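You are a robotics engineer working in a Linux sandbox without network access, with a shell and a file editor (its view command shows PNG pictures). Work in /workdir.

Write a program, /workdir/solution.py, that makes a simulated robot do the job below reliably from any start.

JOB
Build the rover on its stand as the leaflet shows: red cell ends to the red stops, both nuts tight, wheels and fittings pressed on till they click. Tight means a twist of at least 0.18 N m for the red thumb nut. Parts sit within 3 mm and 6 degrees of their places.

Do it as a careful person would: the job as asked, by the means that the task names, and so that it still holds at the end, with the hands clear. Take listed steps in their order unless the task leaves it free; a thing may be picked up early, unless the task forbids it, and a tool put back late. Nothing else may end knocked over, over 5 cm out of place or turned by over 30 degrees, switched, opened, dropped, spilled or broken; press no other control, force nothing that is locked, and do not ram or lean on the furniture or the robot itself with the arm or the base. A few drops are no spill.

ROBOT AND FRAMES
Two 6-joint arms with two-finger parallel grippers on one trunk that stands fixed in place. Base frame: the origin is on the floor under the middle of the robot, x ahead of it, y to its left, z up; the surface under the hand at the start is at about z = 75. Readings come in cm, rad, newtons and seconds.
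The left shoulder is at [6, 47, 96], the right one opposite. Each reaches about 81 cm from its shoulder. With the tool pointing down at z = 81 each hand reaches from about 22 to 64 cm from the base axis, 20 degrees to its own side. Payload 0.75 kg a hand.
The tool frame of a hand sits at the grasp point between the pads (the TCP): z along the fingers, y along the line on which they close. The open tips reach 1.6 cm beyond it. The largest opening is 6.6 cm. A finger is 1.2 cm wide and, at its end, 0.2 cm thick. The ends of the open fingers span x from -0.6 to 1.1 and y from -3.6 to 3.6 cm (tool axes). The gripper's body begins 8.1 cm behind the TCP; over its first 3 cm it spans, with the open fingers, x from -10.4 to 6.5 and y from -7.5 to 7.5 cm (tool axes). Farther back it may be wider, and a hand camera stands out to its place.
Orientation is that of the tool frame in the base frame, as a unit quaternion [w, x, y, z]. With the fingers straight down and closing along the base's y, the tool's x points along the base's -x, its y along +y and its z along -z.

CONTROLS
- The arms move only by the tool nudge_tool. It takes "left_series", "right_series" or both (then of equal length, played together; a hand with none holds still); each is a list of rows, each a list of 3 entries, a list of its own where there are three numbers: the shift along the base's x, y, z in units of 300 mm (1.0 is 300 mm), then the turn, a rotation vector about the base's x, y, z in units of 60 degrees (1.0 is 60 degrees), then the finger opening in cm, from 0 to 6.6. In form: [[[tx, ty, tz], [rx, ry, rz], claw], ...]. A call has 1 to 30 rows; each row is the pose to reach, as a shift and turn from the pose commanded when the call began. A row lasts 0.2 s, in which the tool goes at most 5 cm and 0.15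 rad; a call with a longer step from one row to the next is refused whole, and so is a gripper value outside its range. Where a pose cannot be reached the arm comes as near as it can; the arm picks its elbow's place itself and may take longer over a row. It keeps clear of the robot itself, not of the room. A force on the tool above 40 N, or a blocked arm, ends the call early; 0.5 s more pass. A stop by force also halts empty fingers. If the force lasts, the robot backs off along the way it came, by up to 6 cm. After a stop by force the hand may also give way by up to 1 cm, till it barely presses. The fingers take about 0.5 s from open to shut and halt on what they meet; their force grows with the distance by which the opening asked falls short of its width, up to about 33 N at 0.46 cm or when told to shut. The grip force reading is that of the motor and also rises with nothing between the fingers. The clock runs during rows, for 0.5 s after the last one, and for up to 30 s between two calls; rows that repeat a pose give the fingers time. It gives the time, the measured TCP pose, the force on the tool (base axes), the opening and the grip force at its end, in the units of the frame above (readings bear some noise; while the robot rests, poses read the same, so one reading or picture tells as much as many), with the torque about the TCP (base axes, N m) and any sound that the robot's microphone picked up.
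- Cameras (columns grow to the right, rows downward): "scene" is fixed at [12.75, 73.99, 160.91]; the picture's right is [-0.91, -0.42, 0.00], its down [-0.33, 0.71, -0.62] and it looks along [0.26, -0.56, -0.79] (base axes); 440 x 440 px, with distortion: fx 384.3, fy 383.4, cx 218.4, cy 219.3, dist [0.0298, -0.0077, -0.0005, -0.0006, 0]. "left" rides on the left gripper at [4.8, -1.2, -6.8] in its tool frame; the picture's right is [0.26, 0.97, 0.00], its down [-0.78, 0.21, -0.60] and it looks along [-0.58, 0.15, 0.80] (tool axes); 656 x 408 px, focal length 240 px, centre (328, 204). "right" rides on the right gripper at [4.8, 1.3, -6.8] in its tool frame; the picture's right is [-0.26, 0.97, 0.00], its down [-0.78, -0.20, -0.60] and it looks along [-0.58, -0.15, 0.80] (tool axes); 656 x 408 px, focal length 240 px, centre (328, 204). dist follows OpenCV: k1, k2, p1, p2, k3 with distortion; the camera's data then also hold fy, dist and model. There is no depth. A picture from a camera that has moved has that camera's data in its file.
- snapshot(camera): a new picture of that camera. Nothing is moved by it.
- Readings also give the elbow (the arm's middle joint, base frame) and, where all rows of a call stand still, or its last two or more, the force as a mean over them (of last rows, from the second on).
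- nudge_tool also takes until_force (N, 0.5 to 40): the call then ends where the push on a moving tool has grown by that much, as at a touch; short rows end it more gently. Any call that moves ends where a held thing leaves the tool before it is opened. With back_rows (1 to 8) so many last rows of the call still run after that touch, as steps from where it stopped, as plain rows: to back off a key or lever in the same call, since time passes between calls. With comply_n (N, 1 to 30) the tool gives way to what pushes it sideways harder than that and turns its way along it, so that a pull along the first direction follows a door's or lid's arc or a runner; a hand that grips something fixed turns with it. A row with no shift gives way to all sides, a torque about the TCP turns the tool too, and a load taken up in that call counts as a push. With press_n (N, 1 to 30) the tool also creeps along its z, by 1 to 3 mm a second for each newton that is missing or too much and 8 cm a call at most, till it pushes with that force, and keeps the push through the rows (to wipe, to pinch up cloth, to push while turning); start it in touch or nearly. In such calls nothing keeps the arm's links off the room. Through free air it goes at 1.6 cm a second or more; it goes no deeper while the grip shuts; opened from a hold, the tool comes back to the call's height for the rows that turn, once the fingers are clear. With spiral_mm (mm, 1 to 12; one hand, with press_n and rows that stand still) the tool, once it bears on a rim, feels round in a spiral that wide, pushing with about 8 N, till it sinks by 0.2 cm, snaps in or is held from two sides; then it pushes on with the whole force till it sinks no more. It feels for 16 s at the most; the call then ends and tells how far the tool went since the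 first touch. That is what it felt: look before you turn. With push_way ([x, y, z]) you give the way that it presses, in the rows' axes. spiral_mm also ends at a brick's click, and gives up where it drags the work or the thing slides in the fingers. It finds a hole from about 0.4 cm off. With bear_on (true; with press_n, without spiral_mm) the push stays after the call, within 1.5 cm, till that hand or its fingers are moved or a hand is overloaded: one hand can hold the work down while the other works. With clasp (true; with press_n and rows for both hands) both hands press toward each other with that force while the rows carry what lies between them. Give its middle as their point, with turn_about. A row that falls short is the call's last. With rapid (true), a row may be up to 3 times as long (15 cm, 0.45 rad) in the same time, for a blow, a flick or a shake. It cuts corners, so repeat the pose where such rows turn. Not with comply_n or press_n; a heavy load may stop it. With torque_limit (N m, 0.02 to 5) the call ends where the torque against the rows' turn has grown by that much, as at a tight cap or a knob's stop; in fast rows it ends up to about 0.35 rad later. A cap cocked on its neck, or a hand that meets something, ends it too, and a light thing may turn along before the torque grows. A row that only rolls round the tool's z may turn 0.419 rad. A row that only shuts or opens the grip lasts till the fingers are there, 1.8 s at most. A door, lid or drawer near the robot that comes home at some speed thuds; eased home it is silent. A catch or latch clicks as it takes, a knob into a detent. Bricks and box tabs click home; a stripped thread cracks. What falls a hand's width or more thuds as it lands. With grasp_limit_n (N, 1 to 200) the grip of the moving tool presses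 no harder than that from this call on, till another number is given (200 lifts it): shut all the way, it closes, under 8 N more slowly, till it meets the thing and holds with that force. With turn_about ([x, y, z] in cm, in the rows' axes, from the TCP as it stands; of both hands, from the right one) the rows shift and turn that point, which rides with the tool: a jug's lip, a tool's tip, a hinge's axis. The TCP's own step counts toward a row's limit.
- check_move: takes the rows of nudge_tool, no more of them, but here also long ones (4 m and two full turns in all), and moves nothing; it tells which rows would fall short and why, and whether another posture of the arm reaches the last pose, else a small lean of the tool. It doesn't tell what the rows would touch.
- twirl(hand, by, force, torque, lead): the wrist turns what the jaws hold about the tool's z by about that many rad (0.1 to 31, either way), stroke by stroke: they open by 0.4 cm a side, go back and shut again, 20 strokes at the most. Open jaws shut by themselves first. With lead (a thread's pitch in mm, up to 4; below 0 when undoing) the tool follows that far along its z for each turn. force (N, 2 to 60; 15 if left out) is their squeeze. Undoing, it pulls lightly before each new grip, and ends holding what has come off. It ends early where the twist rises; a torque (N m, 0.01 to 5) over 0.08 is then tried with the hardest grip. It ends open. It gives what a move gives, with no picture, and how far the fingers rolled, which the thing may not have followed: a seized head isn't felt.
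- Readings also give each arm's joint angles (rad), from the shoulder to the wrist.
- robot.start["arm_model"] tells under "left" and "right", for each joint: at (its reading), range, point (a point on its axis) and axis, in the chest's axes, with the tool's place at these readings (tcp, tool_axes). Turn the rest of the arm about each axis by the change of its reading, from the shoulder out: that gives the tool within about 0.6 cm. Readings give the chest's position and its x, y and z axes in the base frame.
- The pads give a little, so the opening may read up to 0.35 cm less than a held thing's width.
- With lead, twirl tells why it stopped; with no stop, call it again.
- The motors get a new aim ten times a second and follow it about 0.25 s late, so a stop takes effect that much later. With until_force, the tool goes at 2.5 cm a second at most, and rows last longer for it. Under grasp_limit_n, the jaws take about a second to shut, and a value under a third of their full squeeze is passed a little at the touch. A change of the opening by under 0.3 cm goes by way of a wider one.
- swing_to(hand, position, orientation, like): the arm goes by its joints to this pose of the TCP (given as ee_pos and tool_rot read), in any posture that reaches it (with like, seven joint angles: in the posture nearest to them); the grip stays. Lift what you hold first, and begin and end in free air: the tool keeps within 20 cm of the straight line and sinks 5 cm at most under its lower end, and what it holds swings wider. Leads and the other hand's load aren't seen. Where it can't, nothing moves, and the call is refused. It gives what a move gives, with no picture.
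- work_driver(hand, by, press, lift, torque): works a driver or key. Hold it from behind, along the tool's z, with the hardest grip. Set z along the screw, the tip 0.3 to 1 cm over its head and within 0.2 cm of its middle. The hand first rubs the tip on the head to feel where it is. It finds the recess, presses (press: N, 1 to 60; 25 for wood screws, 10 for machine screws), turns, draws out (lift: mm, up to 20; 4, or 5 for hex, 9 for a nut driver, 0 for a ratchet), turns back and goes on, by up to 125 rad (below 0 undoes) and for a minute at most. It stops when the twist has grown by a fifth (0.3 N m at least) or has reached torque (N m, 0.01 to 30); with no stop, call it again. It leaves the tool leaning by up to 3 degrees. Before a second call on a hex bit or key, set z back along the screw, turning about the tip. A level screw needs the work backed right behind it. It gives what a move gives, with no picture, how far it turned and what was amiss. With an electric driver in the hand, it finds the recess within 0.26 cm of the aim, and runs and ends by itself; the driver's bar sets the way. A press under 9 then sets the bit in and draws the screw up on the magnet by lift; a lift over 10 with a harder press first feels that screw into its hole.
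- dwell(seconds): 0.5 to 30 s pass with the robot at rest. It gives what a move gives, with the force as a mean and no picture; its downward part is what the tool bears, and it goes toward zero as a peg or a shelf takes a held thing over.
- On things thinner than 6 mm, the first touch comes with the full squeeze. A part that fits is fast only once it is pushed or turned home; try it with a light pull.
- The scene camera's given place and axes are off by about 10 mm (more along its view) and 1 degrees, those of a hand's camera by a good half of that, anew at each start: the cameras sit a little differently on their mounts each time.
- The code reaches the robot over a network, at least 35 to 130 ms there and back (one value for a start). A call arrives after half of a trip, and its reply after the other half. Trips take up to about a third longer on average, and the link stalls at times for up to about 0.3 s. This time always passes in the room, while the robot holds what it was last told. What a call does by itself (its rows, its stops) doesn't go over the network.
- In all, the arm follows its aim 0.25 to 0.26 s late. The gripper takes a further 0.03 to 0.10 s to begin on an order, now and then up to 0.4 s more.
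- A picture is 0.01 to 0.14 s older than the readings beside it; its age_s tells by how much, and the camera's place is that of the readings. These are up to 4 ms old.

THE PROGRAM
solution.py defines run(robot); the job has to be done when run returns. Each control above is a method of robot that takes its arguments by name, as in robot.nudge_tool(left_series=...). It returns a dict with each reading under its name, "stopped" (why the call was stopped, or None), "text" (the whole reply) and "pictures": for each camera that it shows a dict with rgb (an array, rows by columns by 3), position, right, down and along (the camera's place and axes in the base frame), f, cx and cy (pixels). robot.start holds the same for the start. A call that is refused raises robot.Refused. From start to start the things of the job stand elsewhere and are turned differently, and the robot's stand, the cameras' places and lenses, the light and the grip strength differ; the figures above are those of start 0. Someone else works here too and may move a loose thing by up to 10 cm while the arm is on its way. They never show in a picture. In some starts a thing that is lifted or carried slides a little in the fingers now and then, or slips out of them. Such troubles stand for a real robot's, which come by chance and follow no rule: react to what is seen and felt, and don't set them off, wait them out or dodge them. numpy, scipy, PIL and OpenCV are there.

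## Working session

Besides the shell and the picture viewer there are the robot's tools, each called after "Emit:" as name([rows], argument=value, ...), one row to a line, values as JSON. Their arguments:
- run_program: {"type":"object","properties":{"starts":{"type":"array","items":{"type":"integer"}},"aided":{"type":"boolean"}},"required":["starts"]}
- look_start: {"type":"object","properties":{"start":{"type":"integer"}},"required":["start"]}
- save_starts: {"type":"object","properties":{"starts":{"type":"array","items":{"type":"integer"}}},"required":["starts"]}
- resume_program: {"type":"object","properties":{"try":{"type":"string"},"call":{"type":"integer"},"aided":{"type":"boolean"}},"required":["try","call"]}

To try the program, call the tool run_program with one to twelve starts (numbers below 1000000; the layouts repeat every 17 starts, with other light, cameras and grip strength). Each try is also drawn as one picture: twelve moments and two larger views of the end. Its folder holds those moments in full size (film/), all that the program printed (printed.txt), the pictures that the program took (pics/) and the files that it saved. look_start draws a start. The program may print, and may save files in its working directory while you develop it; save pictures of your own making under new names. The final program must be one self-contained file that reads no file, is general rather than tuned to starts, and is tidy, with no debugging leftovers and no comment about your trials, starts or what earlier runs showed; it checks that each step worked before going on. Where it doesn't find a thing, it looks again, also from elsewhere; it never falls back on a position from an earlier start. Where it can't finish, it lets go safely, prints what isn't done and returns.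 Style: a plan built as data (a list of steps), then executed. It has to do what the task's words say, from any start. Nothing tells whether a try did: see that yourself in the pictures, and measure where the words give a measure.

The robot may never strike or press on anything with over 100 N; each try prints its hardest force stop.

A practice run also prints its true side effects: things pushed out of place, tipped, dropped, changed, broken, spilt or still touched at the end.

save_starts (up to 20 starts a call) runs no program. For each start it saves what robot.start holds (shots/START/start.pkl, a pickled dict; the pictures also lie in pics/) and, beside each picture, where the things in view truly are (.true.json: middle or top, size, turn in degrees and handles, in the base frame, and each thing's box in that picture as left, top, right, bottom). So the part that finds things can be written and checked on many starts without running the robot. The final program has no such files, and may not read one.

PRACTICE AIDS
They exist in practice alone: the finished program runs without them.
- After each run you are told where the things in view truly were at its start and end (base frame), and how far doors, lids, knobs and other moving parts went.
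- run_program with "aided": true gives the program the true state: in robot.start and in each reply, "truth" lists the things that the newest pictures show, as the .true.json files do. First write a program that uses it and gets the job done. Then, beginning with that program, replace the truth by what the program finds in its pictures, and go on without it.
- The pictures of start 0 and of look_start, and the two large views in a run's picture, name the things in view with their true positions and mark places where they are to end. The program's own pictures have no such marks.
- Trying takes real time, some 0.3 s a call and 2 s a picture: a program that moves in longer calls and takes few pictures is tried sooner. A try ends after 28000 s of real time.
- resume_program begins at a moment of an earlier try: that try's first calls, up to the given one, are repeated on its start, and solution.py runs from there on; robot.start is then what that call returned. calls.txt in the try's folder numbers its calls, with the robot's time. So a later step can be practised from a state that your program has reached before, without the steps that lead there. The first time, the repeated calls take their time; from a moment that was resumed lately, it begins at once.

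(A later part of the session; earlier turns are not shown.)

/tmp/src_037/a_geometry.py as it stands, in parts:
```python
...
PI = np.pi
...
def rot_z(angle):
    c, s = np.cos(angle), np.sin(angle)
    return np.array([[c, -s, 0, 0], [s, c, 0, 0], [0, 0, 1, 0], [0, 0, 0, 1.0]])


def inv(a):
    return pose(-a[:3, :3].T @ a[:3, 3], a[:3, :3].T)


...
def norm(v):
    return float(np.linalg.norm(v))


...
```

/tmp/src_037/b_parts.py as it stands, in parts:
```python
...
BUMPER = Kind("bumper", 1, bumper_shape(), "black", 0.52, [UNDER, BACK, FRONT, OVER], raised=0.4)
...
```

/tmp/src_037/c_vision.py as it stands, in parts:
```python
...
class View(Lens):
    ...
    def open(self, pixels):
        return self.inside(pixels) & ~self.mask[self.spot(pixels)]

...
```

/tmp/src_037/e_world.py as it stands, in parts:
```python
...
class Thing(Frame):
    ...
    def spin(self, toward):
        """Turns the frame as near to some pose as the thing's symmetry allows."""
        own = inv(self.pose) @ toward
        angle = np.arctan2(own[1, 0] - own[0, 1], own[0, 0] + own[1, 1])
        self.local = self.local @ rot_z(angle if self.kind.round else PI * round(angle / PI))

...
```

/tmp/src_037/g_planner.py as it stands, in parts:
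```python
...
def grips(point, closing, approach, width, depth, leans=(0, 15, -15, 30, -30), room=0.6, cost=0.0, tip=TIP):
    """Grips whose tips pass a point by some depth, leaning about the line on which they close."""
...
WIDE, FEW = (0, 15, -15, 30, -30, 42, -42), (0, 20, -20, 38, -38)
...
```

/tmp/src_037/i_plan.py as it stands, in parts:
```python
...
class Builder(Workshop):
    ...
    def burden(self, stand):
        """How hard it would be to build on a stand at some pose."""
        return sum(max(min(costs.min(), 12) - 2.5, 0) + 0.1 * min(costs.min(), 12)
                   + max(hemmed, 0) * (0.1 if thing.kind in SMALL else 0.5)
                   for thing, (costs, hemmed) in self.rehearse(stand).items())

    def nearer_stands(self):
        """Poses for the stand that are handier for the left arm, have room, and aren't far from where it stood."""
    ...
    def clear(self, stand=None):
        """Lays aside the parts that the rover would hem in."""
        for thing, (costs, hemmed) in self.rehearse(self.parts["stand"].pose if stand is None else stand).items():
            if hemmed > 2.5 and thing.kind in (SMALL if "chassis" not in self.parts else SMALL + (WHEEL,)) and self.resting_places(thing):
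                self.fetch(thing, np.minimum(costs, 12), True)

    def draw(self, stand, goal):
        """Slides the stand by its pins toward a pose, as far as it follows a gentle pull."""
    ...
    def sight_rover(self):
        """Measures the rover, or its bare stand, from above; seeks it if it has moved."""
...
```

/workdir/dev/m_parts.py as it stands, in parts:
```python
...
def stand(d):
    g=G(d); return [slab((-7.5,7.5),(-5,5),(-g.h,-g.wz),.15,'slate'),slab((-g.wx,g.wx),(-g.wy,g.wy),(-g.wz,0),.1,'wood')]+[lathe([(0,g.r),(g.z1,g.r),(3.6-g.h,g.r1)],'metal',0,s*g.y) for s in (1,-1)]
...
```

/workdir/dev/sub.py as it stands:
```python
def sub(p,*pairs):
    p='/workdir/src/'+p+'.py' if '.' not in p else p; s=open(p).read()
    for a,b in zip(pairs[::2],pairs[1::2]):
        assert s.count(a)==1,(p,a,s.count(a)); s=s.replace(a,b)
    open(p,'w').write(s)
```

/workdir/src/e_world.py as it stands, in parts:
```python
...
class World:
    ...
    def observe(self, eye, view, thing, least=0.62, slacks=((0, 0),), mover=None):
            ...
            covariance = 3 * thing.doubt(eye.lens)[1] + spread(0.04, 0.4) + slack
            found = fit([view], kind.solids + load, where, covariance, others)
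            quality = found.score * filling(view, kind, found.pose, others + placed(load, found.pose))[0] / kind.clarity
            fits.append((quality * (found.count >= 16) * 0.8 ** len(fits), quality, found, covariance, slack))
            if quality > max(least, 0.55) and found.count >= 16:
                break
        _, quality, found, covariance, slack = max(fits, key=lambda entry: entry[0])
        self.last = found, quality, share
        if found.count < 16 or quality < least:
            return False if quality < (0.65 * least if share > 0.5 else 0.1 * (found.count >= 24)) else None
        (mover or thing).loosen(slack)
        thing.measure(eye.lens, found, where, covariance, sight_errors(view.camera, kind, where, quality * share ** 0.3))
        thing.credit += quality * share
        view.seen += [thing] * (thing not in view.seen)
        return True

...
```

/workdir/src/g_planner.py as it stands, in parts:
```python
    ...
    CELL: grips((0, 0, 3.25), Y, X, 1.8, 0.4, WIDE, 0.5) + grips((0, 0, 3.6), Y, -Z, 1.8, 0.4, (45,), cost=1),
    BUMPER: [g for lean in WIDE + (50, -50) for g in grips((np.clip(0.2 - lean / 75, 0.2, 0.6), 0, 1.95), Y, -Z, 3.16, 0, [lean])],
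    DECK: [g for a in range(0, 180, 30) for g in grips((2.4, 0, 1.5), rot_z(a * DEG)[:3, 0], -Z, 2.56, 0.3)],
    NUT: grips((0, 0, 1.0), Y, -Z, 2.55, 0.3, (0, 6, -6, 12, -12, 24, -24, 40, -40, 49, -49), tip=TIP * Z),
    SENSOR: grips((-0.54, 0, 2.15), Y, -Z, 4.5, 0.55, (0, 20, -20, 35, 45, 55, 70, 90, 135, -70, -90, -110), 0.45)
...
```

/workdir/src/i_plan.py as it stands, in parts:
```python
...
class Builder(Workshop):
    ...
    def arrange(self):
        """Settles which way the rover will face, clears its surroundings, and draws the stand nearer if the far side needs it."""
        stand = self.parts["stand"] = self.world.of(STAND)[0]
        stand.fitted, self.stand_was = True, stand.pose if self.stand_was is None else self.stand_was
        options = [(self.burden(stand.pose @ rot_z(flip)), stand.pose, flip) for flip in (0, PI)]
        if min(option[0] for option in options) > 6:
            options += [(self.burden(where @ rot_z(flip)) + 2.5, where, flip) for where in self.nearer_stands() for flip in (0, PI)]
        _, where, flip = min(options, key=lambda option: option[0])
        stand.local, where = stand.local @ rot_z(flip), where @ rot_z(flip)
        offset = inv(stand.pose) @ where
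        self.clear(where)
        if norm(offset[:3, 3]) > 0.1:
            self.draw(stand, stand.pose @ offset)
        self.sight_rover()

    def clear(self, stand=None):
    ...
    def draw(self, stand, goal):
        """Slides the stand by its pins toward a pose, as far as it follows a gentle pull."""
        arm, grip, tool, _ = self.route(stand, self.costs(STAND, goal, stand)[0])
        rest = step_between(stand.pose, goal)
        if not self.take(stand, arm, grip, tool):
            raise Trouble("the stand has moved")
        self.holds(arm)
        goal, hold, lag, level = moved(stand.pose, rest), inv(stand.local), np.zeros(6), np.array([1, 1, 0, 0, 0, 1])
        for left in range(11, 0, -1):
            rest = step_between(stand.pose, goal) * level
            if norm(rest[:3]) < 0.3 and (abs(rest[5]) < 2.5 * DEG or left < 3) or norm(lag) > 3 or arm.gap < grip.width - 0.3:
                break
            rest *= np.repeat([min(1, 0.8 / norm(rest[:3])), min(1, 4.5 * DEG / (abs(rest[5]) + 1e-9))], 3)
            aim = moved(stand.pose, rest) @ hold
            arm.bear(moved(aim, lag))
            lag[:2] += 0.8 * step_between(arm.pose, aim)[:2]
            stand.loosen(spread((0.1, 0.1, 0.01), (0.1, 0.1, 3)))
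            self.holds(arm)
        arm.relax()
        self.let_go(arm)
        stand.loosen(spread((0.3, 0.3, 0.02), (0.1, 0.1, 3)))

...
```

```bash
cd /workdir; cat src/b_parts.py | sed -n 1,145p
```

```text
# ---------------------------------------------------------------- the things on the table

SIGNS = (1, -1)
LYING = rot_y(PI / 2)


def guide(xs, ys, zs, material, lead_x=0.0, lead_y=0.0):
    """A wall whose first x and y faces are bevelled at the top."""
    top = (xs[0] + np.sign(xs[1] - xs[0]) * lead_x, xs[1]), (ys[0] + np.sign(ys[1] - ys[0]) * lead_y, ys[1])
    return Solid([*itertools.product(xs, ys, (zs[0], zs[1] - 0.18)), *itertools.product(*top, zs[1:])], material)


def stand_shape():
    pins = [lathe([(0, 0.375), (0.6, 0.375), (0.9, 0.22)], "metal", 0, 2.2 * s) for s in SIGNS]
    return [slab((-7.5, 7.5), (-5, 5), (-2.7, -1.76), 0.15, "slate"),
            slab((-5.53, 5.53), (-4.21, 4.21), (-1.76, 0), 0.1, "wood"), *pins]


def chassis_shape():
    holes = [rod((0, 0.4), 0.43, "open", 0, 2.2 * s) for s in SIGNS]
    solids = [slab((-9.49, 11.4), (-5.8, 5.8), (0, 0.4), 1.0, "orange", holes)]
    for a in SIGNS:
        solids += [box((9.23 * a, 9.5 * a), (-4, 4), (0.4, 2.89), "orange"), rod((0.4, 2.95), 0.7, "orange", 0, 4.7 * a),
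                   lathe([(2.95, 0.29), (3.81, 0.29), (4.0, 0.2)], "metal", 0, 4.7 * a),
                   lathe([(0.4, 0.3), (1.38, 0.3), (1.5, 0.21)], "orange", 10.5, 2.8 * a),
                   box((6.2 * a - 1.35, 6.2 * a + 1.35), (-0.2, 0.2), (0.4, 1.59), "orange")]
        for b in SIGNS:
            solids.append(guide((2 * a - 1.23, 2 * a + 1.23), (3.35 * b, 3.69 * b), (0.4, 2.1),
                                "red" if a == b else "black", lead_y=0.12))
            for c in SIGNS:
                xs = (6.2 * a + 1.35 * c, 6.2 * a + 1.65 * c)
                solids += [guide(xs, (0.2 * b, b), (0.4, 2.1), "orange", 0.12),
                           guide(xs, (4.6 * b, 5.55 * b), (0.4, 2.1), "orange", 0.12),
                           guide((6.2 * a + 0.41 * c, xs[1]), (5.55 * b, 5.8 * b), (0.4, 2.11), "orange", 0.12, 0.12),
                           guide((2 * a + 0.98 * c, 2 * a + 1.23 * c), (2.41 * b, 3.35 * b), (0.4, 1.46), "black", 0.1)]
    return solids


def motor_shape():
    return [rod((0, 0.44), 1.2, "black"), rod((0.44, 3.04), 1.21, "metal"), rod((3.04, 5.13), 1.245, "steel"),
            rod((5.13, 5.39), 0.355, "steel"), rod((5.39, 6.72), 0.28, "metal")]


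def cell_shape():
    return [rod((0, 5.45), 0.9, "teal"), rod((5.45, 6.39), 0.9, "red"), rod((6.39, 6.5), 0.42, "metal")]


def bumper_shape():
    holes = [rod((0, 1.37), 0.31, "open", 0, 2.8 * s) for s in SIGNS]
    lamps = [rod((0.79, 1.0), 0.42, "yellow").at(shift(0, 0.8 * s, 2.19) @ LYING) for s in SIGNS]
    strip = lathe([(-4.88, 0.2), (-4.52, 0.45), (4.52, 0.45), (4.88, 0.2)], "black").at(shift(1, 0, 0.69) @ rot_x(PI / 2))
    return [slab((-0.78, 0.9), (-4.79, 4.79), (0, 1.37), 0.4, "white", holes),
            slab((-0.72, 0.79), (-1.59, 1.59), (1.37, 2.64), 0.15, "white"), strip, *lamps]


def deck_shape():
    holes = [rod((0, 0.3), 0.35, "open", 0, 4.7 * s) for s in SIGNS]
    headers = [box((-7.6, -3.22), (1.75 * s, 2.28 * s), (0.3, 1.14), "black") for s in SIGNS]
    return [slab((-9.5, 9.5), (-5.6, 5.6), (0.05, 0.3), 1.0, "blue", holes), *headers,
            rod((0.3, 2.81), 1.29, "blue", 2.4, 0, [rod((1.75, 2.81), 0.83, "blue", 2.4, 0)]),
            box((7.65, 8.8), (-1.08, 1.08), (0.3, 1.19), "slate"),
            rod((0.3, 1.5), 0.66, "yellow", -8.22, 4.5, [rod((0.3, 1.5), 0.4, "open", -8.22, 4.5)])]


def nut_shape():
    knob = [(0.6, 1.2), (0.7, 1.28), (1.5, 1.28), (1.6, 1.19)]
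    return [lathe(knob, "red", holes=[rod((0.6, 1.6), 0.32, "red")]), rod((0, 0.6), 0.8, "red")]


def sensor_shape():
    eyes = [rod((-0.46, 0.74), 0.8, "metal").at(shift(0, 1.32 * s, 2.15) @ LYING) for s in SIGNS]
    return [box((-0.62, -0.46), (-2.25, 2.25), (1.1, 3.2), "blue"), box((-0.6, 0.55), (-0.9, 0.9), (0.72, 1.1), "black"),
            box((-0.03, 0.03), (-0.71, 0.71), (0, 0.72), "yellow"), *eyes]


def board_shape():
    solids = [box((-3, 3), (-2.4, 2.4), (1.11, 1.27), "green"), box((-3, -1.6), (-0.62, 0.62), (1.27, 2.2), "metal"),
              box((-0.1, 1.28), (-0.69, 0.69), (1.27, 1.38), "black"), rod((1.27, 1.89), 0.3, "slate", 2.19, 0.82),
              box((2.03, 2.28), (-1.13, -0.43), (1.27, 1.56), "metal")]
    for s in SIGNS:
        solids += [box((-2.03, 2.03), (1.76 * s, 2.22 * s), (1.27, 1.84), "black"),
                   box((-2.03, 2.03), (1.87 * s, 2.13 * s), (0.7, 1.11), "black"),
                   box((-1.95, 1.95), (1.97 * s, 2.03 * s), (0, 0.7), "faint")]
    return solids


def antenna_shape():
    return [rod((0, 0.84), 0.29, "faint"), lathe([(0.84, 0.6), (3.45, 0.6), (3.85, 0.414)], "black"),
            lathe([(3.85, 0.414), (8.54, 0.317), (8.68, 0.13)], "black")]


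def lidar_shape():
    return [rod((0, 0.95), 0.8, "white"), rod((0.95, 2.23), 2.38, "white"), rod((2.23, 3.0), 2.2, "slate"),
            lathe([(3.0, 2.38), (3.48, 2.38), (3.8, 2.14)], "white")]


def wheel_shape():
    return [rod((0, 1.2), 0.77, "yellow"), rod((1.2, 3.41), 2.22, "yellow"),
            lathe([(1.22, 2.65), (1.48, 2.94), (3.1, 2.94), (3.39, 2.65)], "black")]


class Kind:
    """A sort of thing. Its key material draws the eye; downs are the sides it can lie on, the usual one first."""

    def __init__(self, name, count, solids, key, clarity, downs, is_round=False, raised=0.2, flatness=(0.5, 5)):
        self.name, self.count, self.solids, self.key, self.round = name, count, solids, CODE[key], is_round
        self.raised, self.flatness, self.clarity = raised, flatness, clarity
        corners = np.concatenate([solid.corners for solid in solids])
        self.low, self.high = corners.min(0), corners.max(0)
        self.middle, self.size = (self.low + self.high) / 2, norm(self.high - self.low) / 2
        self.hull = Solid(corners[ConvexHull(corners).vertices], "open")
        self.points, self.normals, self.materials = skin(solids, max(0.3, self.size / 28))
        self.sample = thinned(self.points + 50 * self.materials[:, None], self.size / 14)
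        self.fine, self.coarse = (self.points[thinned(self.points, spacing)] for spacing in (0.4, 1.3))
        biggest = max(solids, key=lambda solid: solid.radius)
        self.pivot = {"chassis": np.zeros(3), "motor": np.array([0, 0, 2.6]), "cell": self.middle}.get(name, biggest.centre)
        self.rests = []
        for down in downs:
            lying = pose(axes=turn_onto(unit(down), [0, 0, -1]))
            self.rests.append(shift(z=-carry(lying, corners)[:, 2].min()) @ lying)

    def twins(self, where):
        """The pose turned end for end, if that looks much the same."""
        if self.round and abs(where[2, 2]) > 0.9 or self.name == "stand":
            return []
        pivot = carry(where, self.pivot)
        return [pose(pivot) @ rot_z(PI) @ pose(-pivot) @ where]


UNDER, OVER, FRONT, BACK, FLANK = (0, 0, -1), (0, 0, 1), (1, 0, 0), (-1, 0, 0), (0, 1, 0)
STAND = Kind("stand", 1, stand_shape(), "wood", 0.69, [UNDER], raised=0, flatness=(0.05, 0.2))
CHASSIS = Kind("chassis", 1, chassis_shape(), "orange", 0.54, [UNDER, OVER], raised=0.4, flatness=(0.3, 1))
DECK = Kind("deck", 1, deck_shape(), "blue", 0.54, [UNDER, OVER], raised=0.9)
WHEEL = Kind("wheel", 4, wheel_shape(), "black", 0.67, [FRONT, OVER, (0.5, 0, -1)], True, 0.4, (0.3, 3))
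CELL = Kind("cell", 2, cell_shape(), "teal", 0.5, [FRONT, UNDER], True, 0.4, (0.3, 3))
MOTOR = Kind("motor", 4, motor_shape(), "metal", 0.66, [FRONT, UNDER], True, 0.4, (0.3, 3))
BOARD = Kind("board", 1, board_shape(), "green", 0.54, [UNDER, OVER])
NUT = Kind("nut", 2, nut_shape(), "red", 0.77, [UNDER, OVER, (1.5, 0, -1), FRONT], True)
BUMPER = Kind("bumper", 1, bumper_shape(), "black", 0.52, [UNDER, BACK, FRONT, OVER], raised=0.4)
LIDAR = Kind("lidar", 1, lidar_shape(), "white", 0.64, [UNDER, (0.6, 0, -1), OVER, FRONT], True)
SENSOR = Kind("sensor", 1, sensor_shape(), "blue", 0.46, [FRONT, BACK, UNDER, OVER, FLANK])
ANTENNA = Kind("antenna", 1, antenna_shape(), "black", 0.76, [UNDER, FRONT], True, 0.4)
KIT = STAND, CHASSIS, DECK, WHEEL, CELL, MOTOR, BOARD, NUT, BUMPER, LIDAR, SENSOR, ANTENNA
```

```bash
cd /workdir; awk '/STATE fit the bumper/,/STATE fit the deck/' runs/037_start97/log.txt | grep -E 'route|see bumper|jaws' | cut -c1-150 | awk 'NR<=14 || NR>=34' | head -50; cat dev/show.py | head -30; timeout 100 python dev/show.py 037_start97 387 393 532 536
```

```text
[341 471s] route bumper [33.07 51.97 76.57] left grip 9 lean 28 relay None
[343 480s]   see bumper True q1.32 sh1.00 n171 d [-0.07 -0.   -0.05] [0.2 0.1 0.1]
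[345 482s]   see bumper True q1.35 sh1.00 n194 d [-0.06 -0.02  0.02] [ 0.1 -0.1  0. ]
[349 487s]   jaws left (0,) gap 3.07
[353 496s]   see bumper True q1.35 sh0.68 n169 d [ 0.04 -0.04  0.01] [ 0.6 -0.7  0.2]
[355 498s]   see bumper True q1.34 sh0.71 n171 d [-0.  0.  0.] [-0.  0. -0.]
[357 499s]   see bumper True q1.35 sh0.71 n171 d [-0. -0.  0.] [ 0.  -0.1  0. ]
[363 504s]   see bumper True q1.38 sh0.71 n170 d [-0. -0.  0.] [ 0.1  0.  -0. ]
[365 506s]   see bumper True q1.35 sh0.71 n172 d [ 0.  0. -0.] [-0.1 -0.  -0. ]
[367 507s]   see bumper True q1.35 sh0.71 n171 d [ 0. -0. -0.] [-0.  0. -0.]
[382 528s]   see bumper True q1.18 sh0.71 n164 d [-0.1   0.01 -0.13] [-0.3 -2.6 -0.1]
[384 530s]   see bumper True q1.20 sh0.68 n162 d [-0.    0.   -0.03] [-0.3 -0.2 -0.1]
[387 532s]   see bumper True q1.19 sh0.68 n166 d [-0.   -0.01  0.01] [ 0.3 -0.3  0.1]
[389 533s]   see bumper True q1.17 sh0.68 n165 d [ 0.    0.01 -0.01] [-0.2  0.1 -0.1]
[471 637s]   see bumper True q0.62 sh0.61 n145 d [-0.07 -0.02 -0.  ] [ 1.6 -2.5  0.6]
[476 642s]   see bumper True q0.68 sh0.56 n178 d [-0.08  0.02 -0.09] [-1.3 -2.8 -0.4]
[478 644s]   see bumper True q0.60 sh0.53 n154 d [-0.04 -0.06  0.07] [1.5 0.4 0.4]
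[480 645s]   see bumper True q0.55 sh0.54 n143 d [-0.02 -0.01  0.01] [ 0.6 -0.2  0.3]
[487 651s]   see bumper True q0.58 sh0.53 n143 d [-0.02 -0.01  0.02] [ 0.3 -0.1  0.1]
[489 653s]   see bumper True q0.53 sh0.52 n146 d [-0.01 -0.    0.01] [ 0.5 -0.   0.2]
[491 654s]   see bumper True q0.60 sh0.52 n143 d [-0.02 -0.02  0.04] [-0.2 -0.  -0.1]
[493 655s]   see bumper True q0.56 sh0.52 n145 d [-0.01 -0.    0.01] [ 0.1 -0.   0. ]
[495 657s]   see bumper True q0.55 sh0.52 n138 d [-0.01 -0.01  0.02] [2.3 0.1 1.1]
[497 660s]   see bumper True q0.62 sh0.51 n105 d [ 0.01 -0.02  0.05] [1.6 1.1 0.7]
[506 677s]   see bumper True q0.49 sh0.51 n134 d [-0.02 -0.04  0.04] [-0.2  0.4 -0.1]
[509 682s]   jaws left (4.36,) gap 4.37
[513 688s] route bumper [33.04 51.88 76.75] left grip 9 lean 29 relay None
[515 691s]   see bumper True q1.26 sh1.00 n179 d [-0.29  0.04  0.01] [-1.3 -0.5  2.1]
[517 693s]   see bumper True q1.37 sh1.00 n194 d [-0.03  0.    0.01] [-0.  -0.1  0. ]
[520 697s]   jaws left (0,) gap 3.11
[524 706s]   see bumper True q1.36 sh0.64 n165 d [ 0.09 -0.04  0.11] [ 0.4 -0.6  0.1]
[526 708s]   see bumper True q1.35 sh0.68 n162 d [-0.   -0.    0.01] [ 0.1 -0.   0. ]
[528 709s]   see bumper True q1.40 sh0.68 n158 d [ 0.    0.   -0.01] [-0.1  0.  -0. ]
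[532 712s]   see bumper True q1.38 sh0.68 n157 d [0. 0. 0.] [0. 0. 0.]
[534 714s]   see bumper True q1.38 sh0.68 n160 d [-0. -0.  0.] [ 0.1 -0.1  0.1]
[536 715s]   see bumper True q1.40 sh0.68 n164 d [-0. -0.  0.] [-0.  -0.1  0. ]
[539 719s]   jaws left (4.36,) gap 4.36
[540 720s]   jaws left (4.36,) gap 4.36
[542 721s]   see bumper True q1.29 sh1.00 n147 d [-0.07  0.07 -0.15] [ 0.  -1.7 -0.3]
# show.py run call [call...] : the pictures of those calls with the fits made in them
exec(open('/workdir/dev/tools.py').read())
def stream(p):
    with open(p,'rb') as f:
        while True:
            try: yield pickle.load(f)
            except EOFError: return
def getview(run,c,V={}):
    if run not in V: V[run]={v[0]:v for v in stream(f'/workdir/runs/{run}/views.pkl')}
    c=min(V[run],key=lambda k:abs(k-c)); _,side,png,cam,tool,gap=V[run][c]
    v=View(dict(rgb=cv2.imdecode(png,1),f=240.2,cx=328,cy=204),cam); v.blockers=placed(fingers(gap)+knuckles(gap),tool); v.tool=tool; v.call=c; v.gap=gap
    return v
KINDS={k.name:k for k in list(globals().values())+[hand_kind(0.7)] if isinstance(k,Kind)}
if __name__=='__main__':
    run=sys.argv[1]; F=pickle.load(open(f'/workdir/runs/{run}/fits.pkl','rb')); ims=[]
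    for a in sys.argv[2:]:
        raw=a[-1]=='.'; a=a.strip('.'); c,_,only=a.partition(':'); v=getview(run,int(c))
        last={f[1]+str(np.round(f[3][:3,3]/2)):f for f in F if f[0]==v.call}
        S=[s for f in last.values() if only in f[1] for s in placed(KINDS[f[1]].solids,v.camera@f[3])]
        O=[s for f in last.values() if only not in f[1] for s in placed(KINDS[f[1]].solids,v.camera@f[3])]
        ims.append(draw(v,S or [box((0,1),(0,1),(0,1),'red')],O,scale=520 if only else 0.8,crop=None if only else [0,0,656,408],text=str(v.call),raw=raw))
    montage(ims,2 if len(ims)<5 else 3)
```

View /workdir/v.png

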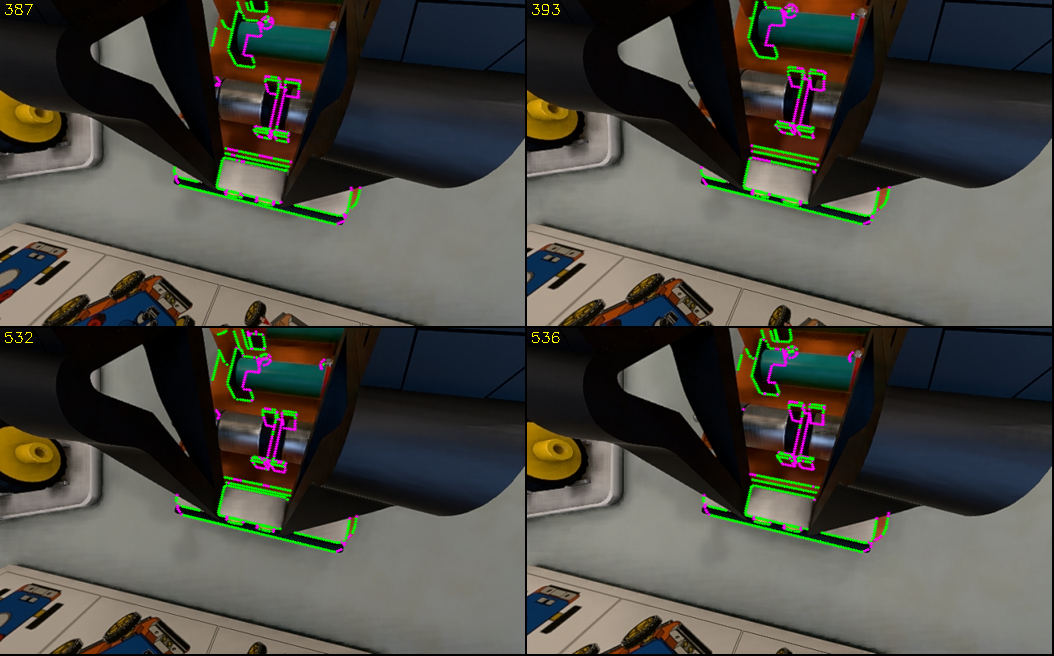

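```bash
cd /workdir; awk -F'[][ ]' '$2>=353 && $2<=384' runs/037_start97/log.txt | cut -c1-150; timeout 100 python dev/show.py 037_start97 367:bumper 382:bumper 471:bumper 497:bumper
```

```text
[353 496s]   see chassis True q1.07 sh0.43 n293 d [-0.14  0.04 -0.03] [ 0.3 -0.2 -0.1]
[353 496s]   see bumper True q1.35 sh0.68 n169 d [ 0.04 -0.04  0.01] [ 0.6 -0.7  0.2]
[355 498s]   see chassis True q1.06 sh0.36 n218 d [-0.03  0.02 -0.02] [ 0.  -0.2 -0. ]
[355 498s]   see bumper True q1.34 sh0.71 n171 d [-0.  0.  0.] [-0.  0. -0.]
[357 499s]   see chassis True q0.98 sh0.34 n196 d [-0.01 -0.01 -0.02] [ 0.1 -0.   0. ]
[357 499s]   see bumper True q1.35 sh0.71 n171 d [-0. -0.  0.] [ 0.  -0.1  0. ]
[361 503s]   settled [-0.02 -0.03  0.  ] [ 0.1  0.  -0.2] F [ 0.5 -0.7 -0.1]
[361 503s]   misfit 1.35 0.03 0.2 off seat [0.   0.04 1.35] [-0.1 -0.   0.2]
[362 504s]   bore [-0.03  0.05 -0.17] [0.2 0.1 0.1] F [0.9 1.1 1.9] gap 3.07
[363 504s]   see chassis True q1.07 sh0.31 n206 d [ 0.   -0.01 -0.02] [ 0.1 -0.   0. ]
[363 504s]   see bumper True q1.38 sh0.71 n170 d [-0. -0.  0.] [ 0.1  0.  -0. ]
[363 504s]   misfit 1.03 0.15 0.5 off seat [-0.01 -0.14  1.03] [-0.4 -0.2  0.1]
[364 506s]   bore [-0.07 -0.11 -0.05] [-0.1  0.  -0.1] F [-2.9  2.6  0.8] gap 3.07
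[365 506s]   see chassis True q1.06 sh0.29 n185 d [-0.02 -0.01  0.  ] [ 0. -0. -0.]
[365 506s]   see bumper True q1.35 sh0.71 n172 d [ 0.  0. -0.] [-0.1 -0.  -0. ]
[365 506s]   misfit 0.58 0.05 0.1 off seat [-0.03  0.03  0.58] [-0.1  0.   0.1]
[366 507s]   bore [-0.11 -0.07 -0.14] [ 0.   0.2 -0.1] F [-1.3  1.3  1.2] gap 3.07
[367 507s]   see chassis True q1.03 sh0.29 n173 d [ 0.    0.01 -0.  ] [0. 0. 0.]
[367 507s]   see bumper True q1.35 sh0.71 n171 d [ 0. -0. -0.] [-0.  0. -0.]
[367 507s]   misfit 0.21 0.00 0.2 off seat [-0.   -0.    0.21] [-0.1 -0.2  0. ]
[368 508s]   bore [-0.11 -0.05 -0.27] [ 0.2  0.2 -0.1] F [-1.4  1.2  1.6] gap 3.07
[369 510s]   bore [-0.11 -0.05 -0.37] [ 0.2  0.1 -0.1] F [-1.1  1.3  4.2] gap 3.07
[370 511s]   bore [-0.14 -0.03 -0.45] [0.1 0.3 0.1] F [-2.3  0.5  8.1] gap 3.07
[371 512s]   bore [-0.13 -0.01 -0.59] [-0.2  0.4  0.2] F [-3.8  3.7  5.9] gap 3.07
[372 513s]   bore [-0.14 -0.01 -0.7 ] [-0.1  0.4  0.2] F [-3.2  1.4  7.8] gap 3.07
[373 515s]   bore [-0.15  0.   -0.81] [0.  0.4 0.3] F [-3.8  2.5  9.2] gap 3.07
[374 516s]   bore [-0.15  0.03 -0.9 ] [-0.1  0.6  0.4] F [-5.8  5.2 10.9] gap 3.07
[375 518s]   bore [-0.15  0.03 -1.02] [-0.1  0.5  0.4] F [-6.4  3.  10.7] gap 3.07
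[376 520s]   bore [-0.17  0.04 -1.13] [-0.2  0.6  0.3] F [-8.1  3.7 11.4] gap 3.07
[377 521s]   bore [-0.22  0.04 -1.21] [0.  0.8 0.3] F [-6.2  5.1 11.5] gap 3.07
[378 523s]   bore [-0.25  0.04 -1.3 ] [-0.   0.9  0.2] F [-11.9   7.9  13.5] gap 3.07
[379 525s]   bore [-0.26  0.05 -1.4 ] [0.1 1.  0.4] F [-10.8   6.5  13.4] gap 3.07
[380 527s]   bore [-0.32  0.08 -1.46] [0.1 0.8 0.3] F [-10.8   7.3  13.2] gap 3.07
[380 527s] press_home False
[380 527s] enter False
[380 527s]   misfit -0.09 0.36 0.9 off seat [ 0.34  0.03 -0.08] [ 0.2 -0.8 -0.3]
[382 528s]   see chassis True q1.05 sh0.34 n204 d [-0.02  0.02  0.  ] [ 0.1 -0.1  0.1]
[382 528s]   see bumper True q1.18 sh0.71 n164 d [-0.1   0.01 -0.13] [-0.3 -2.6 -0.1]
[384 530s]   see chassis True q0.99 sh0.30 n180 d [-0.   -0.01  0.01] [ 0.  -0.   0.1]
[384 530s]   see bumper True q1.20 sh0.68 n162 d [-0.    0.   -0.03] [-0.3 -0.2 -0.1]
```

View /workdir/v.png

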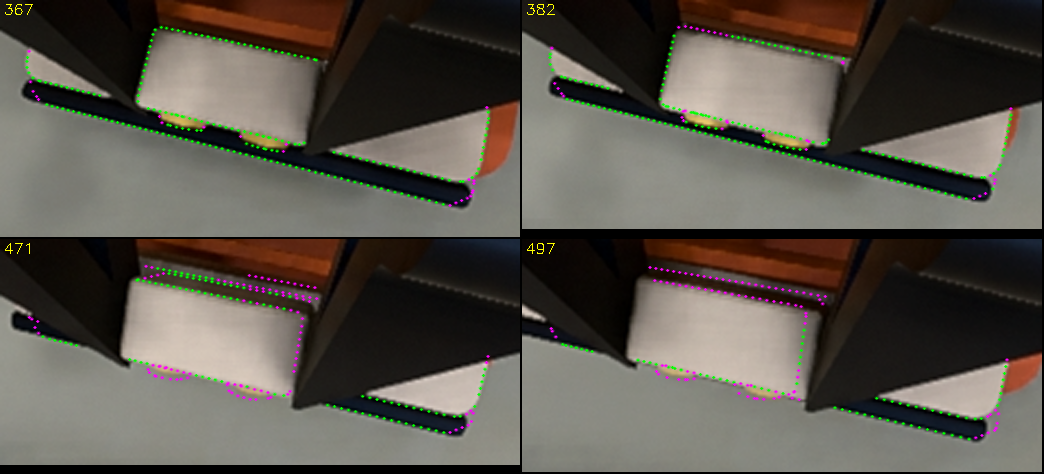

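```bash
cd /workdir; cat > /tmp/e2.py <<'EOF'
exec(open('dev/sub.py').read())
sub('i_plan', '''        options = [(self.burden(stand.pose @ rot_z(flip)), stand.pose, flip) for flip in (0, PI)]
        if min(option[0] for option in options) > 6:
            options += [(self.burden(where @ rot_z(flip)) + 2.5, where, flip) for where in self.nearer_stands() for flip in (0, PI)]
        _, where, flip = min(options, key=lambda option: option[0])
        stand.local, where = stand.local @ rot_z(flip), where @ rot_z(flip)
        offset = inv(stand.pose) @ where
        self.clear(where)
        if norm(offset[:3, 3]) > 0.1:
            self.draw(stand, stand.pose @ offset)
        self.sight_rover()
''', '''        for draws_left in (3, 2, 1, 0):
            options = [(self.burden(where), where) for where in (stand.pose, stand.pose @ rot_z(PI))]
            if draws_left and min(burden for burden, _ in options) > 6:
                options += [(self.burden(where) + 2.5, where) for place in self.nearer_stands() for where in (place, place @ rot_z(PI))]
            where = min(options, key=lambda option: option[0])[1]
            stand.spin(where)
            offset = inv(stand.pose) @ where
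            self.clear(where)
            if norm(offset[:3, 3]) < 0.1:
                break
            self.draw(stand, stand.pose @ offset)
            self.sight_rover()
        self.sight_rover()
''', '''        for left in range(11, 0, -1):
''', '''        for left in range(11 + int(2 * max(norm(rest[:3]) - 4, 0)), 0, -1):
''', '''or norm(lag) > 3 or arm.gap''', '''or norm(lag) > 3.6 or arm.gap''')
sub('e_world', '''        if found.count < 16 or quality < least:
            return False if quality < (0.65 * least if share > 0.5 else 0.1 * (found.count >= 24)) else None
''', '''        if found.count < 16 or quality < least:
            return False if found.count and quality < (0.65 * least if share > 0.5 else 0.1 * (found.count >= 24)) else None
''')
sub('g_planner', '''    BUMPER: [g for lean in WIDE + (50, -50) for g in grips((np.clip(0.2 - lean / 75, 0.2, 0.6), 0, 1.95), Y, -Z, 3.16, 0, [lean])],
''', '''    BUMPER: [g for lean in WIDE + (50, -50)
             for g in grips((np.clip(0.2 - lean / 75, 0.2, 0.6), 0, max(1.95, 1.85 - lean / 150)), Y, -Z, 3.16, 0, [lean])],
''')
EOF
python /tmp/e2.py; cat dev/sim.py
```

```text
# stand-in with drawn pictures and simple holding; usage: sim.py start [event=call ...]
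import sys,os,pickle,numpy as np,time
N=int(sys.argv[1]); os.system(f'rm -rf /tmp/sim{N}'); os.makedirs(f'/tmp/sim{N}'); os.chdir(f'/tmp/sim{N}')
G={'__name__':'sol'}; exec(compile(open('/workdir/solution.py').read(),'solution.py','exec'),G); globals().update({k:v for k,v in G.items() if k[:2]!='__'})
COL=dict(orange=(205,90,35),red=(200,35,30),blue=(35,95,190),teal=(25,125,112),green=(25,105,50),yellow=(205,160,30),wood=(190,140,80),black=(15,15,17),slate=(50,50,58),white=(215,212,200),metal=(190,190,195),steel=(100,105,115),faint=(120,115,90),open=(0,0,0),paper=(215,205,185))
class Robot:
    class Refused(Exception): pass
    def __init__(s,n):
        s.start=pickle.load(open(f'/workdir/shots/{n}/start.pkl','rb')); s.r={k:v for k,v in s.start.items()}; s.r['text']=''; s.r['stopped']=None; s.pics=0; s.n=0
        s.T={k:Linkage(k).tool(np.delete(s.r[k+'_joint angles'],2)) for k in ('left','right')}; s.rng=np.random.default_rng(n)
        s.off={k:s.rng.normal(size=6)*1.3*DEG for k in s.T}; s.held={k:None for k in s.T}; s.mount={}; s.nom={}
        for k in s.T:
            p=s.start['pictures'][k]; s.nom[k]=inv(s.T[k])@camera_of(p); s.mount[k]=moved(inv(s.T[k])@pose(p['position'],Rotation.from_matrix(np.array([p['right'],p['down'],p['along']]).T).as_matrix()),s.rng.normal(size=6)*[.2,.2,.3,.005,.005,.005])
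        kinds={k.name:k for k in G.values() if isinstance(k,Kind)}; s.things=[]
        for k in kinds.values():
            for name,where,credit in sorted([t for t in pickle.load(open(f'/workdir/dev/sv/sv{n}.pkl','rb'))[0] if t[0]==k.name],key=lambda t:-t[2])[:k.count]: s.things.append([k,s.lay(k,where)])
        s.events={int(a.split('=')[1]):a.split('=')[0] for a in sys.argv[2:]}; s.due=None
    def lay(s,k,where,floor=None):
        rest=max(k.rests,key=lambda r:r[2,:3]@where[2,:3]); m=carry(where,k.middle)
        out=pose(m,turn_onto(where[:3,:3]@rest[2,:3],UP)@where[:3,:3]); out[2,3]=TABLE+(k.raised if floor is None else floor)+carry(rest,k.middle)[2]
        return out@pose(-k.middle)
    def fall(s,t):
        k=t[0]; m=carry(t[1],k.middle)+s.rng.uniform(-3,3,3); rest=k.rests[s.rng.integers(len(k.rests)) if k.size<8 else 0]
        w=s.lay(k,pose(m)@rot_z(s.rng.uniform(0,6))@pose(-carry(rest,k.middle))@rest,0); P=np.concatenate([carry(o[1],o[0].fine) for o in s.things if o is not t])
        tilt=pose(m)@rot_x(.12)@pose(-m); up=w
        for z in np.arange(10,0,-.1):
            up=shift(z=z)@pose(carry(w,k.middle))@rot_x(.12)@pose(-carry(w,k.middle))@w
            if k.hull.distance(carry(inv(up),P)).min()<.1: break
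        else: up=w
        print('  fell to',carry(up,k.middle).round(1),up[:3,2].round(2)); return up
    def true(s,side): L=Linkage(side); return L.tool(L.joints(s.T[side])+s.off[side])
    def nudge_tool(s,**kw):
        s.n+=1; s.r['stopped']=None; s.due=s.events.get(s.n,s.due)
        for side in s.T:
            rows=kw.get(side+'_series')
            if not rows: continue
            assert len(rows)<=30; last=s.T[side]
            for p,w,c in rows:
                T=moved(s.T[side],np.r_[np.array(p)*30,np.array(w)*PI/3]); d=step_between(last,T); assert norm(d[:3])<=5 and (norm(d[3:])<=.15 or norm(d[:3])<1e-6 and norm(d[3:])<.419),d; last=T
            q=Linkage(side).joints(T)
            if norm(Linkage(side).tool(q)[:3,3]-T[:3,3])>.05: print('  out of reach',s.n)
            far=norm((T-s.T[side])[:3,3])>8
            s.T[side]=T; s.r[side+'_joint angles']=list(np.insert(q,2,0)); s.r[side+'_ee_pos']=list(T[:3,3]); tool=s.true(side); h=s.held[side]
            if h: h[0][1]=tool@h[1]
            if h and s.due=='drop' and far:
                k=h[0][0]; h[0][1]=s.fall(h[0]); s.held[side]=h=None; s.due=None; s.r['stopped']='the thing left the fingers'; print('  dropped',k.name)
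            if h and s.due=='slide' and far: h[1]=pose(TIP)@rot_y(.15)@shift(z=.2)@pose(-TIP)@h[1]; h[0][1]=tool@h[1]; s.due=None; print('  slid',h[0][0].name)
            if not h and s.due=='move' and far:
                t=min(s.things,key=lambda t:norm(carry(t[1],t[0].middle)-T[:3,3])); t[1]=s.lay(t[0],pose((36,28,0))@rot_z(1)@pose(-t[1][:3,3]*[1,1,0])@t[1]); s.due=None; print('  moved',t[0].name)
            if h and c>h[2]+.1: s.held[side]=h=None
            if not h and c<s.r[side+'_finger_gap']-.1:
                for t in s.things:
                    P=carry(inv(tool)@t[1],t[0].points); P=P[(np.abs(P[:,0]-.28)<.6)&(P[:,2]<1.6)&(P[:,2]>.3)&(np.abs(P[:,1])<s.r[side+'_finger_gap']/2+.05)]
                    if len(P)>1 and np.ptp(P[:,1])>c and (not h or len(P)>h[3]): h=[t,inv(tool)@t[1],np.ptp(P[:,1]),len(P)]
                s.held[side]=h
            s.r[side+'_finger_gap']=h[2]-.05 if h else c
            s.r['heard']='snap' if h and h[0][0].name in ('bumper','sensor','board','antenna','lidar','wheel') and 'press_home' in [f.name for f in __import__('traceback').extract_stack()] else None
            s.r['time_s']+=len(rows)*.2+.6
        return dict(s.r)
    def snapshot(s,camera):
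        s.pics+=1; tool=s.true(camera); L=Lens(tool@s.mount[camera],240.2,(328,204),(408,656)); eye=L.camera[:3,3]; gap=s.r[camera+'_finger_gap']
        rays=L.rays(np.stack(np.meshgrid(np.arange(656),np.arange(408)),-1)); depth=np.full((408,656),1e9); im=np.zeros((408,656,3),np.float32)+(135,138,128)
        for so in [x for k,w in s.things for x in placed(k.solids,w)]+placed(fingers(gap)+knuckles(gap),tool):
            z=(so.corners-eye)@L.camera[:3,2]
            if z.max()<.5: continue
            px=L.project(so.corners); lo=np.clip(px.min(0),0,(656,408)).astype(int); hi=np.clip(px.max(0)+2,0,(656,408)).astype(int); sl=np.s_[lo[1]:hi[1],lo[0]:hi[0]]
            if (hi<=lo).any(): continue
            d,i,nrm=cast([so],eye,rays[sl].reshape(-1,3)); d=d.reshape(depth[sl].shape); m=d<depth[sl]; depth[sl][m]=d[m]
            im[sl][m]=np.outer(.72+.28*nrm[m.ravel()]@unit([-.4,.5,1]),COL[so.material])
        im=cv2.GaussianBlur(im,(0,0),.8)+s.rng.normal(size=im.shape)*1.5
        C=s.T[camera]@s.nom[camera]; return dict(text='taken',stopped=None,pictures={camera:dict(rgb=im.clip(0,255).astype(np.uint8),f=240.2,cx=328,cy=204,position=C[:3,3],right=C[:3,0],down=C[:3,1],along=C[:3,2])})
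    def __getattr__(s,k): return lambda **kw: dict(s.r)
Arm.PLAY=Arm.PLAY_PER_CM=np.zeros(6); Arm.SAG=np.zeros(6); Arm.STIFFNESS=np.ones(6)*1e9
R=Robot(N); t=time.time(); G['run'](R); print(N,'sim %.0fs pics %d cpu %.0fs'%(R.r['time_s'],R.pics,time.time()-t))
```

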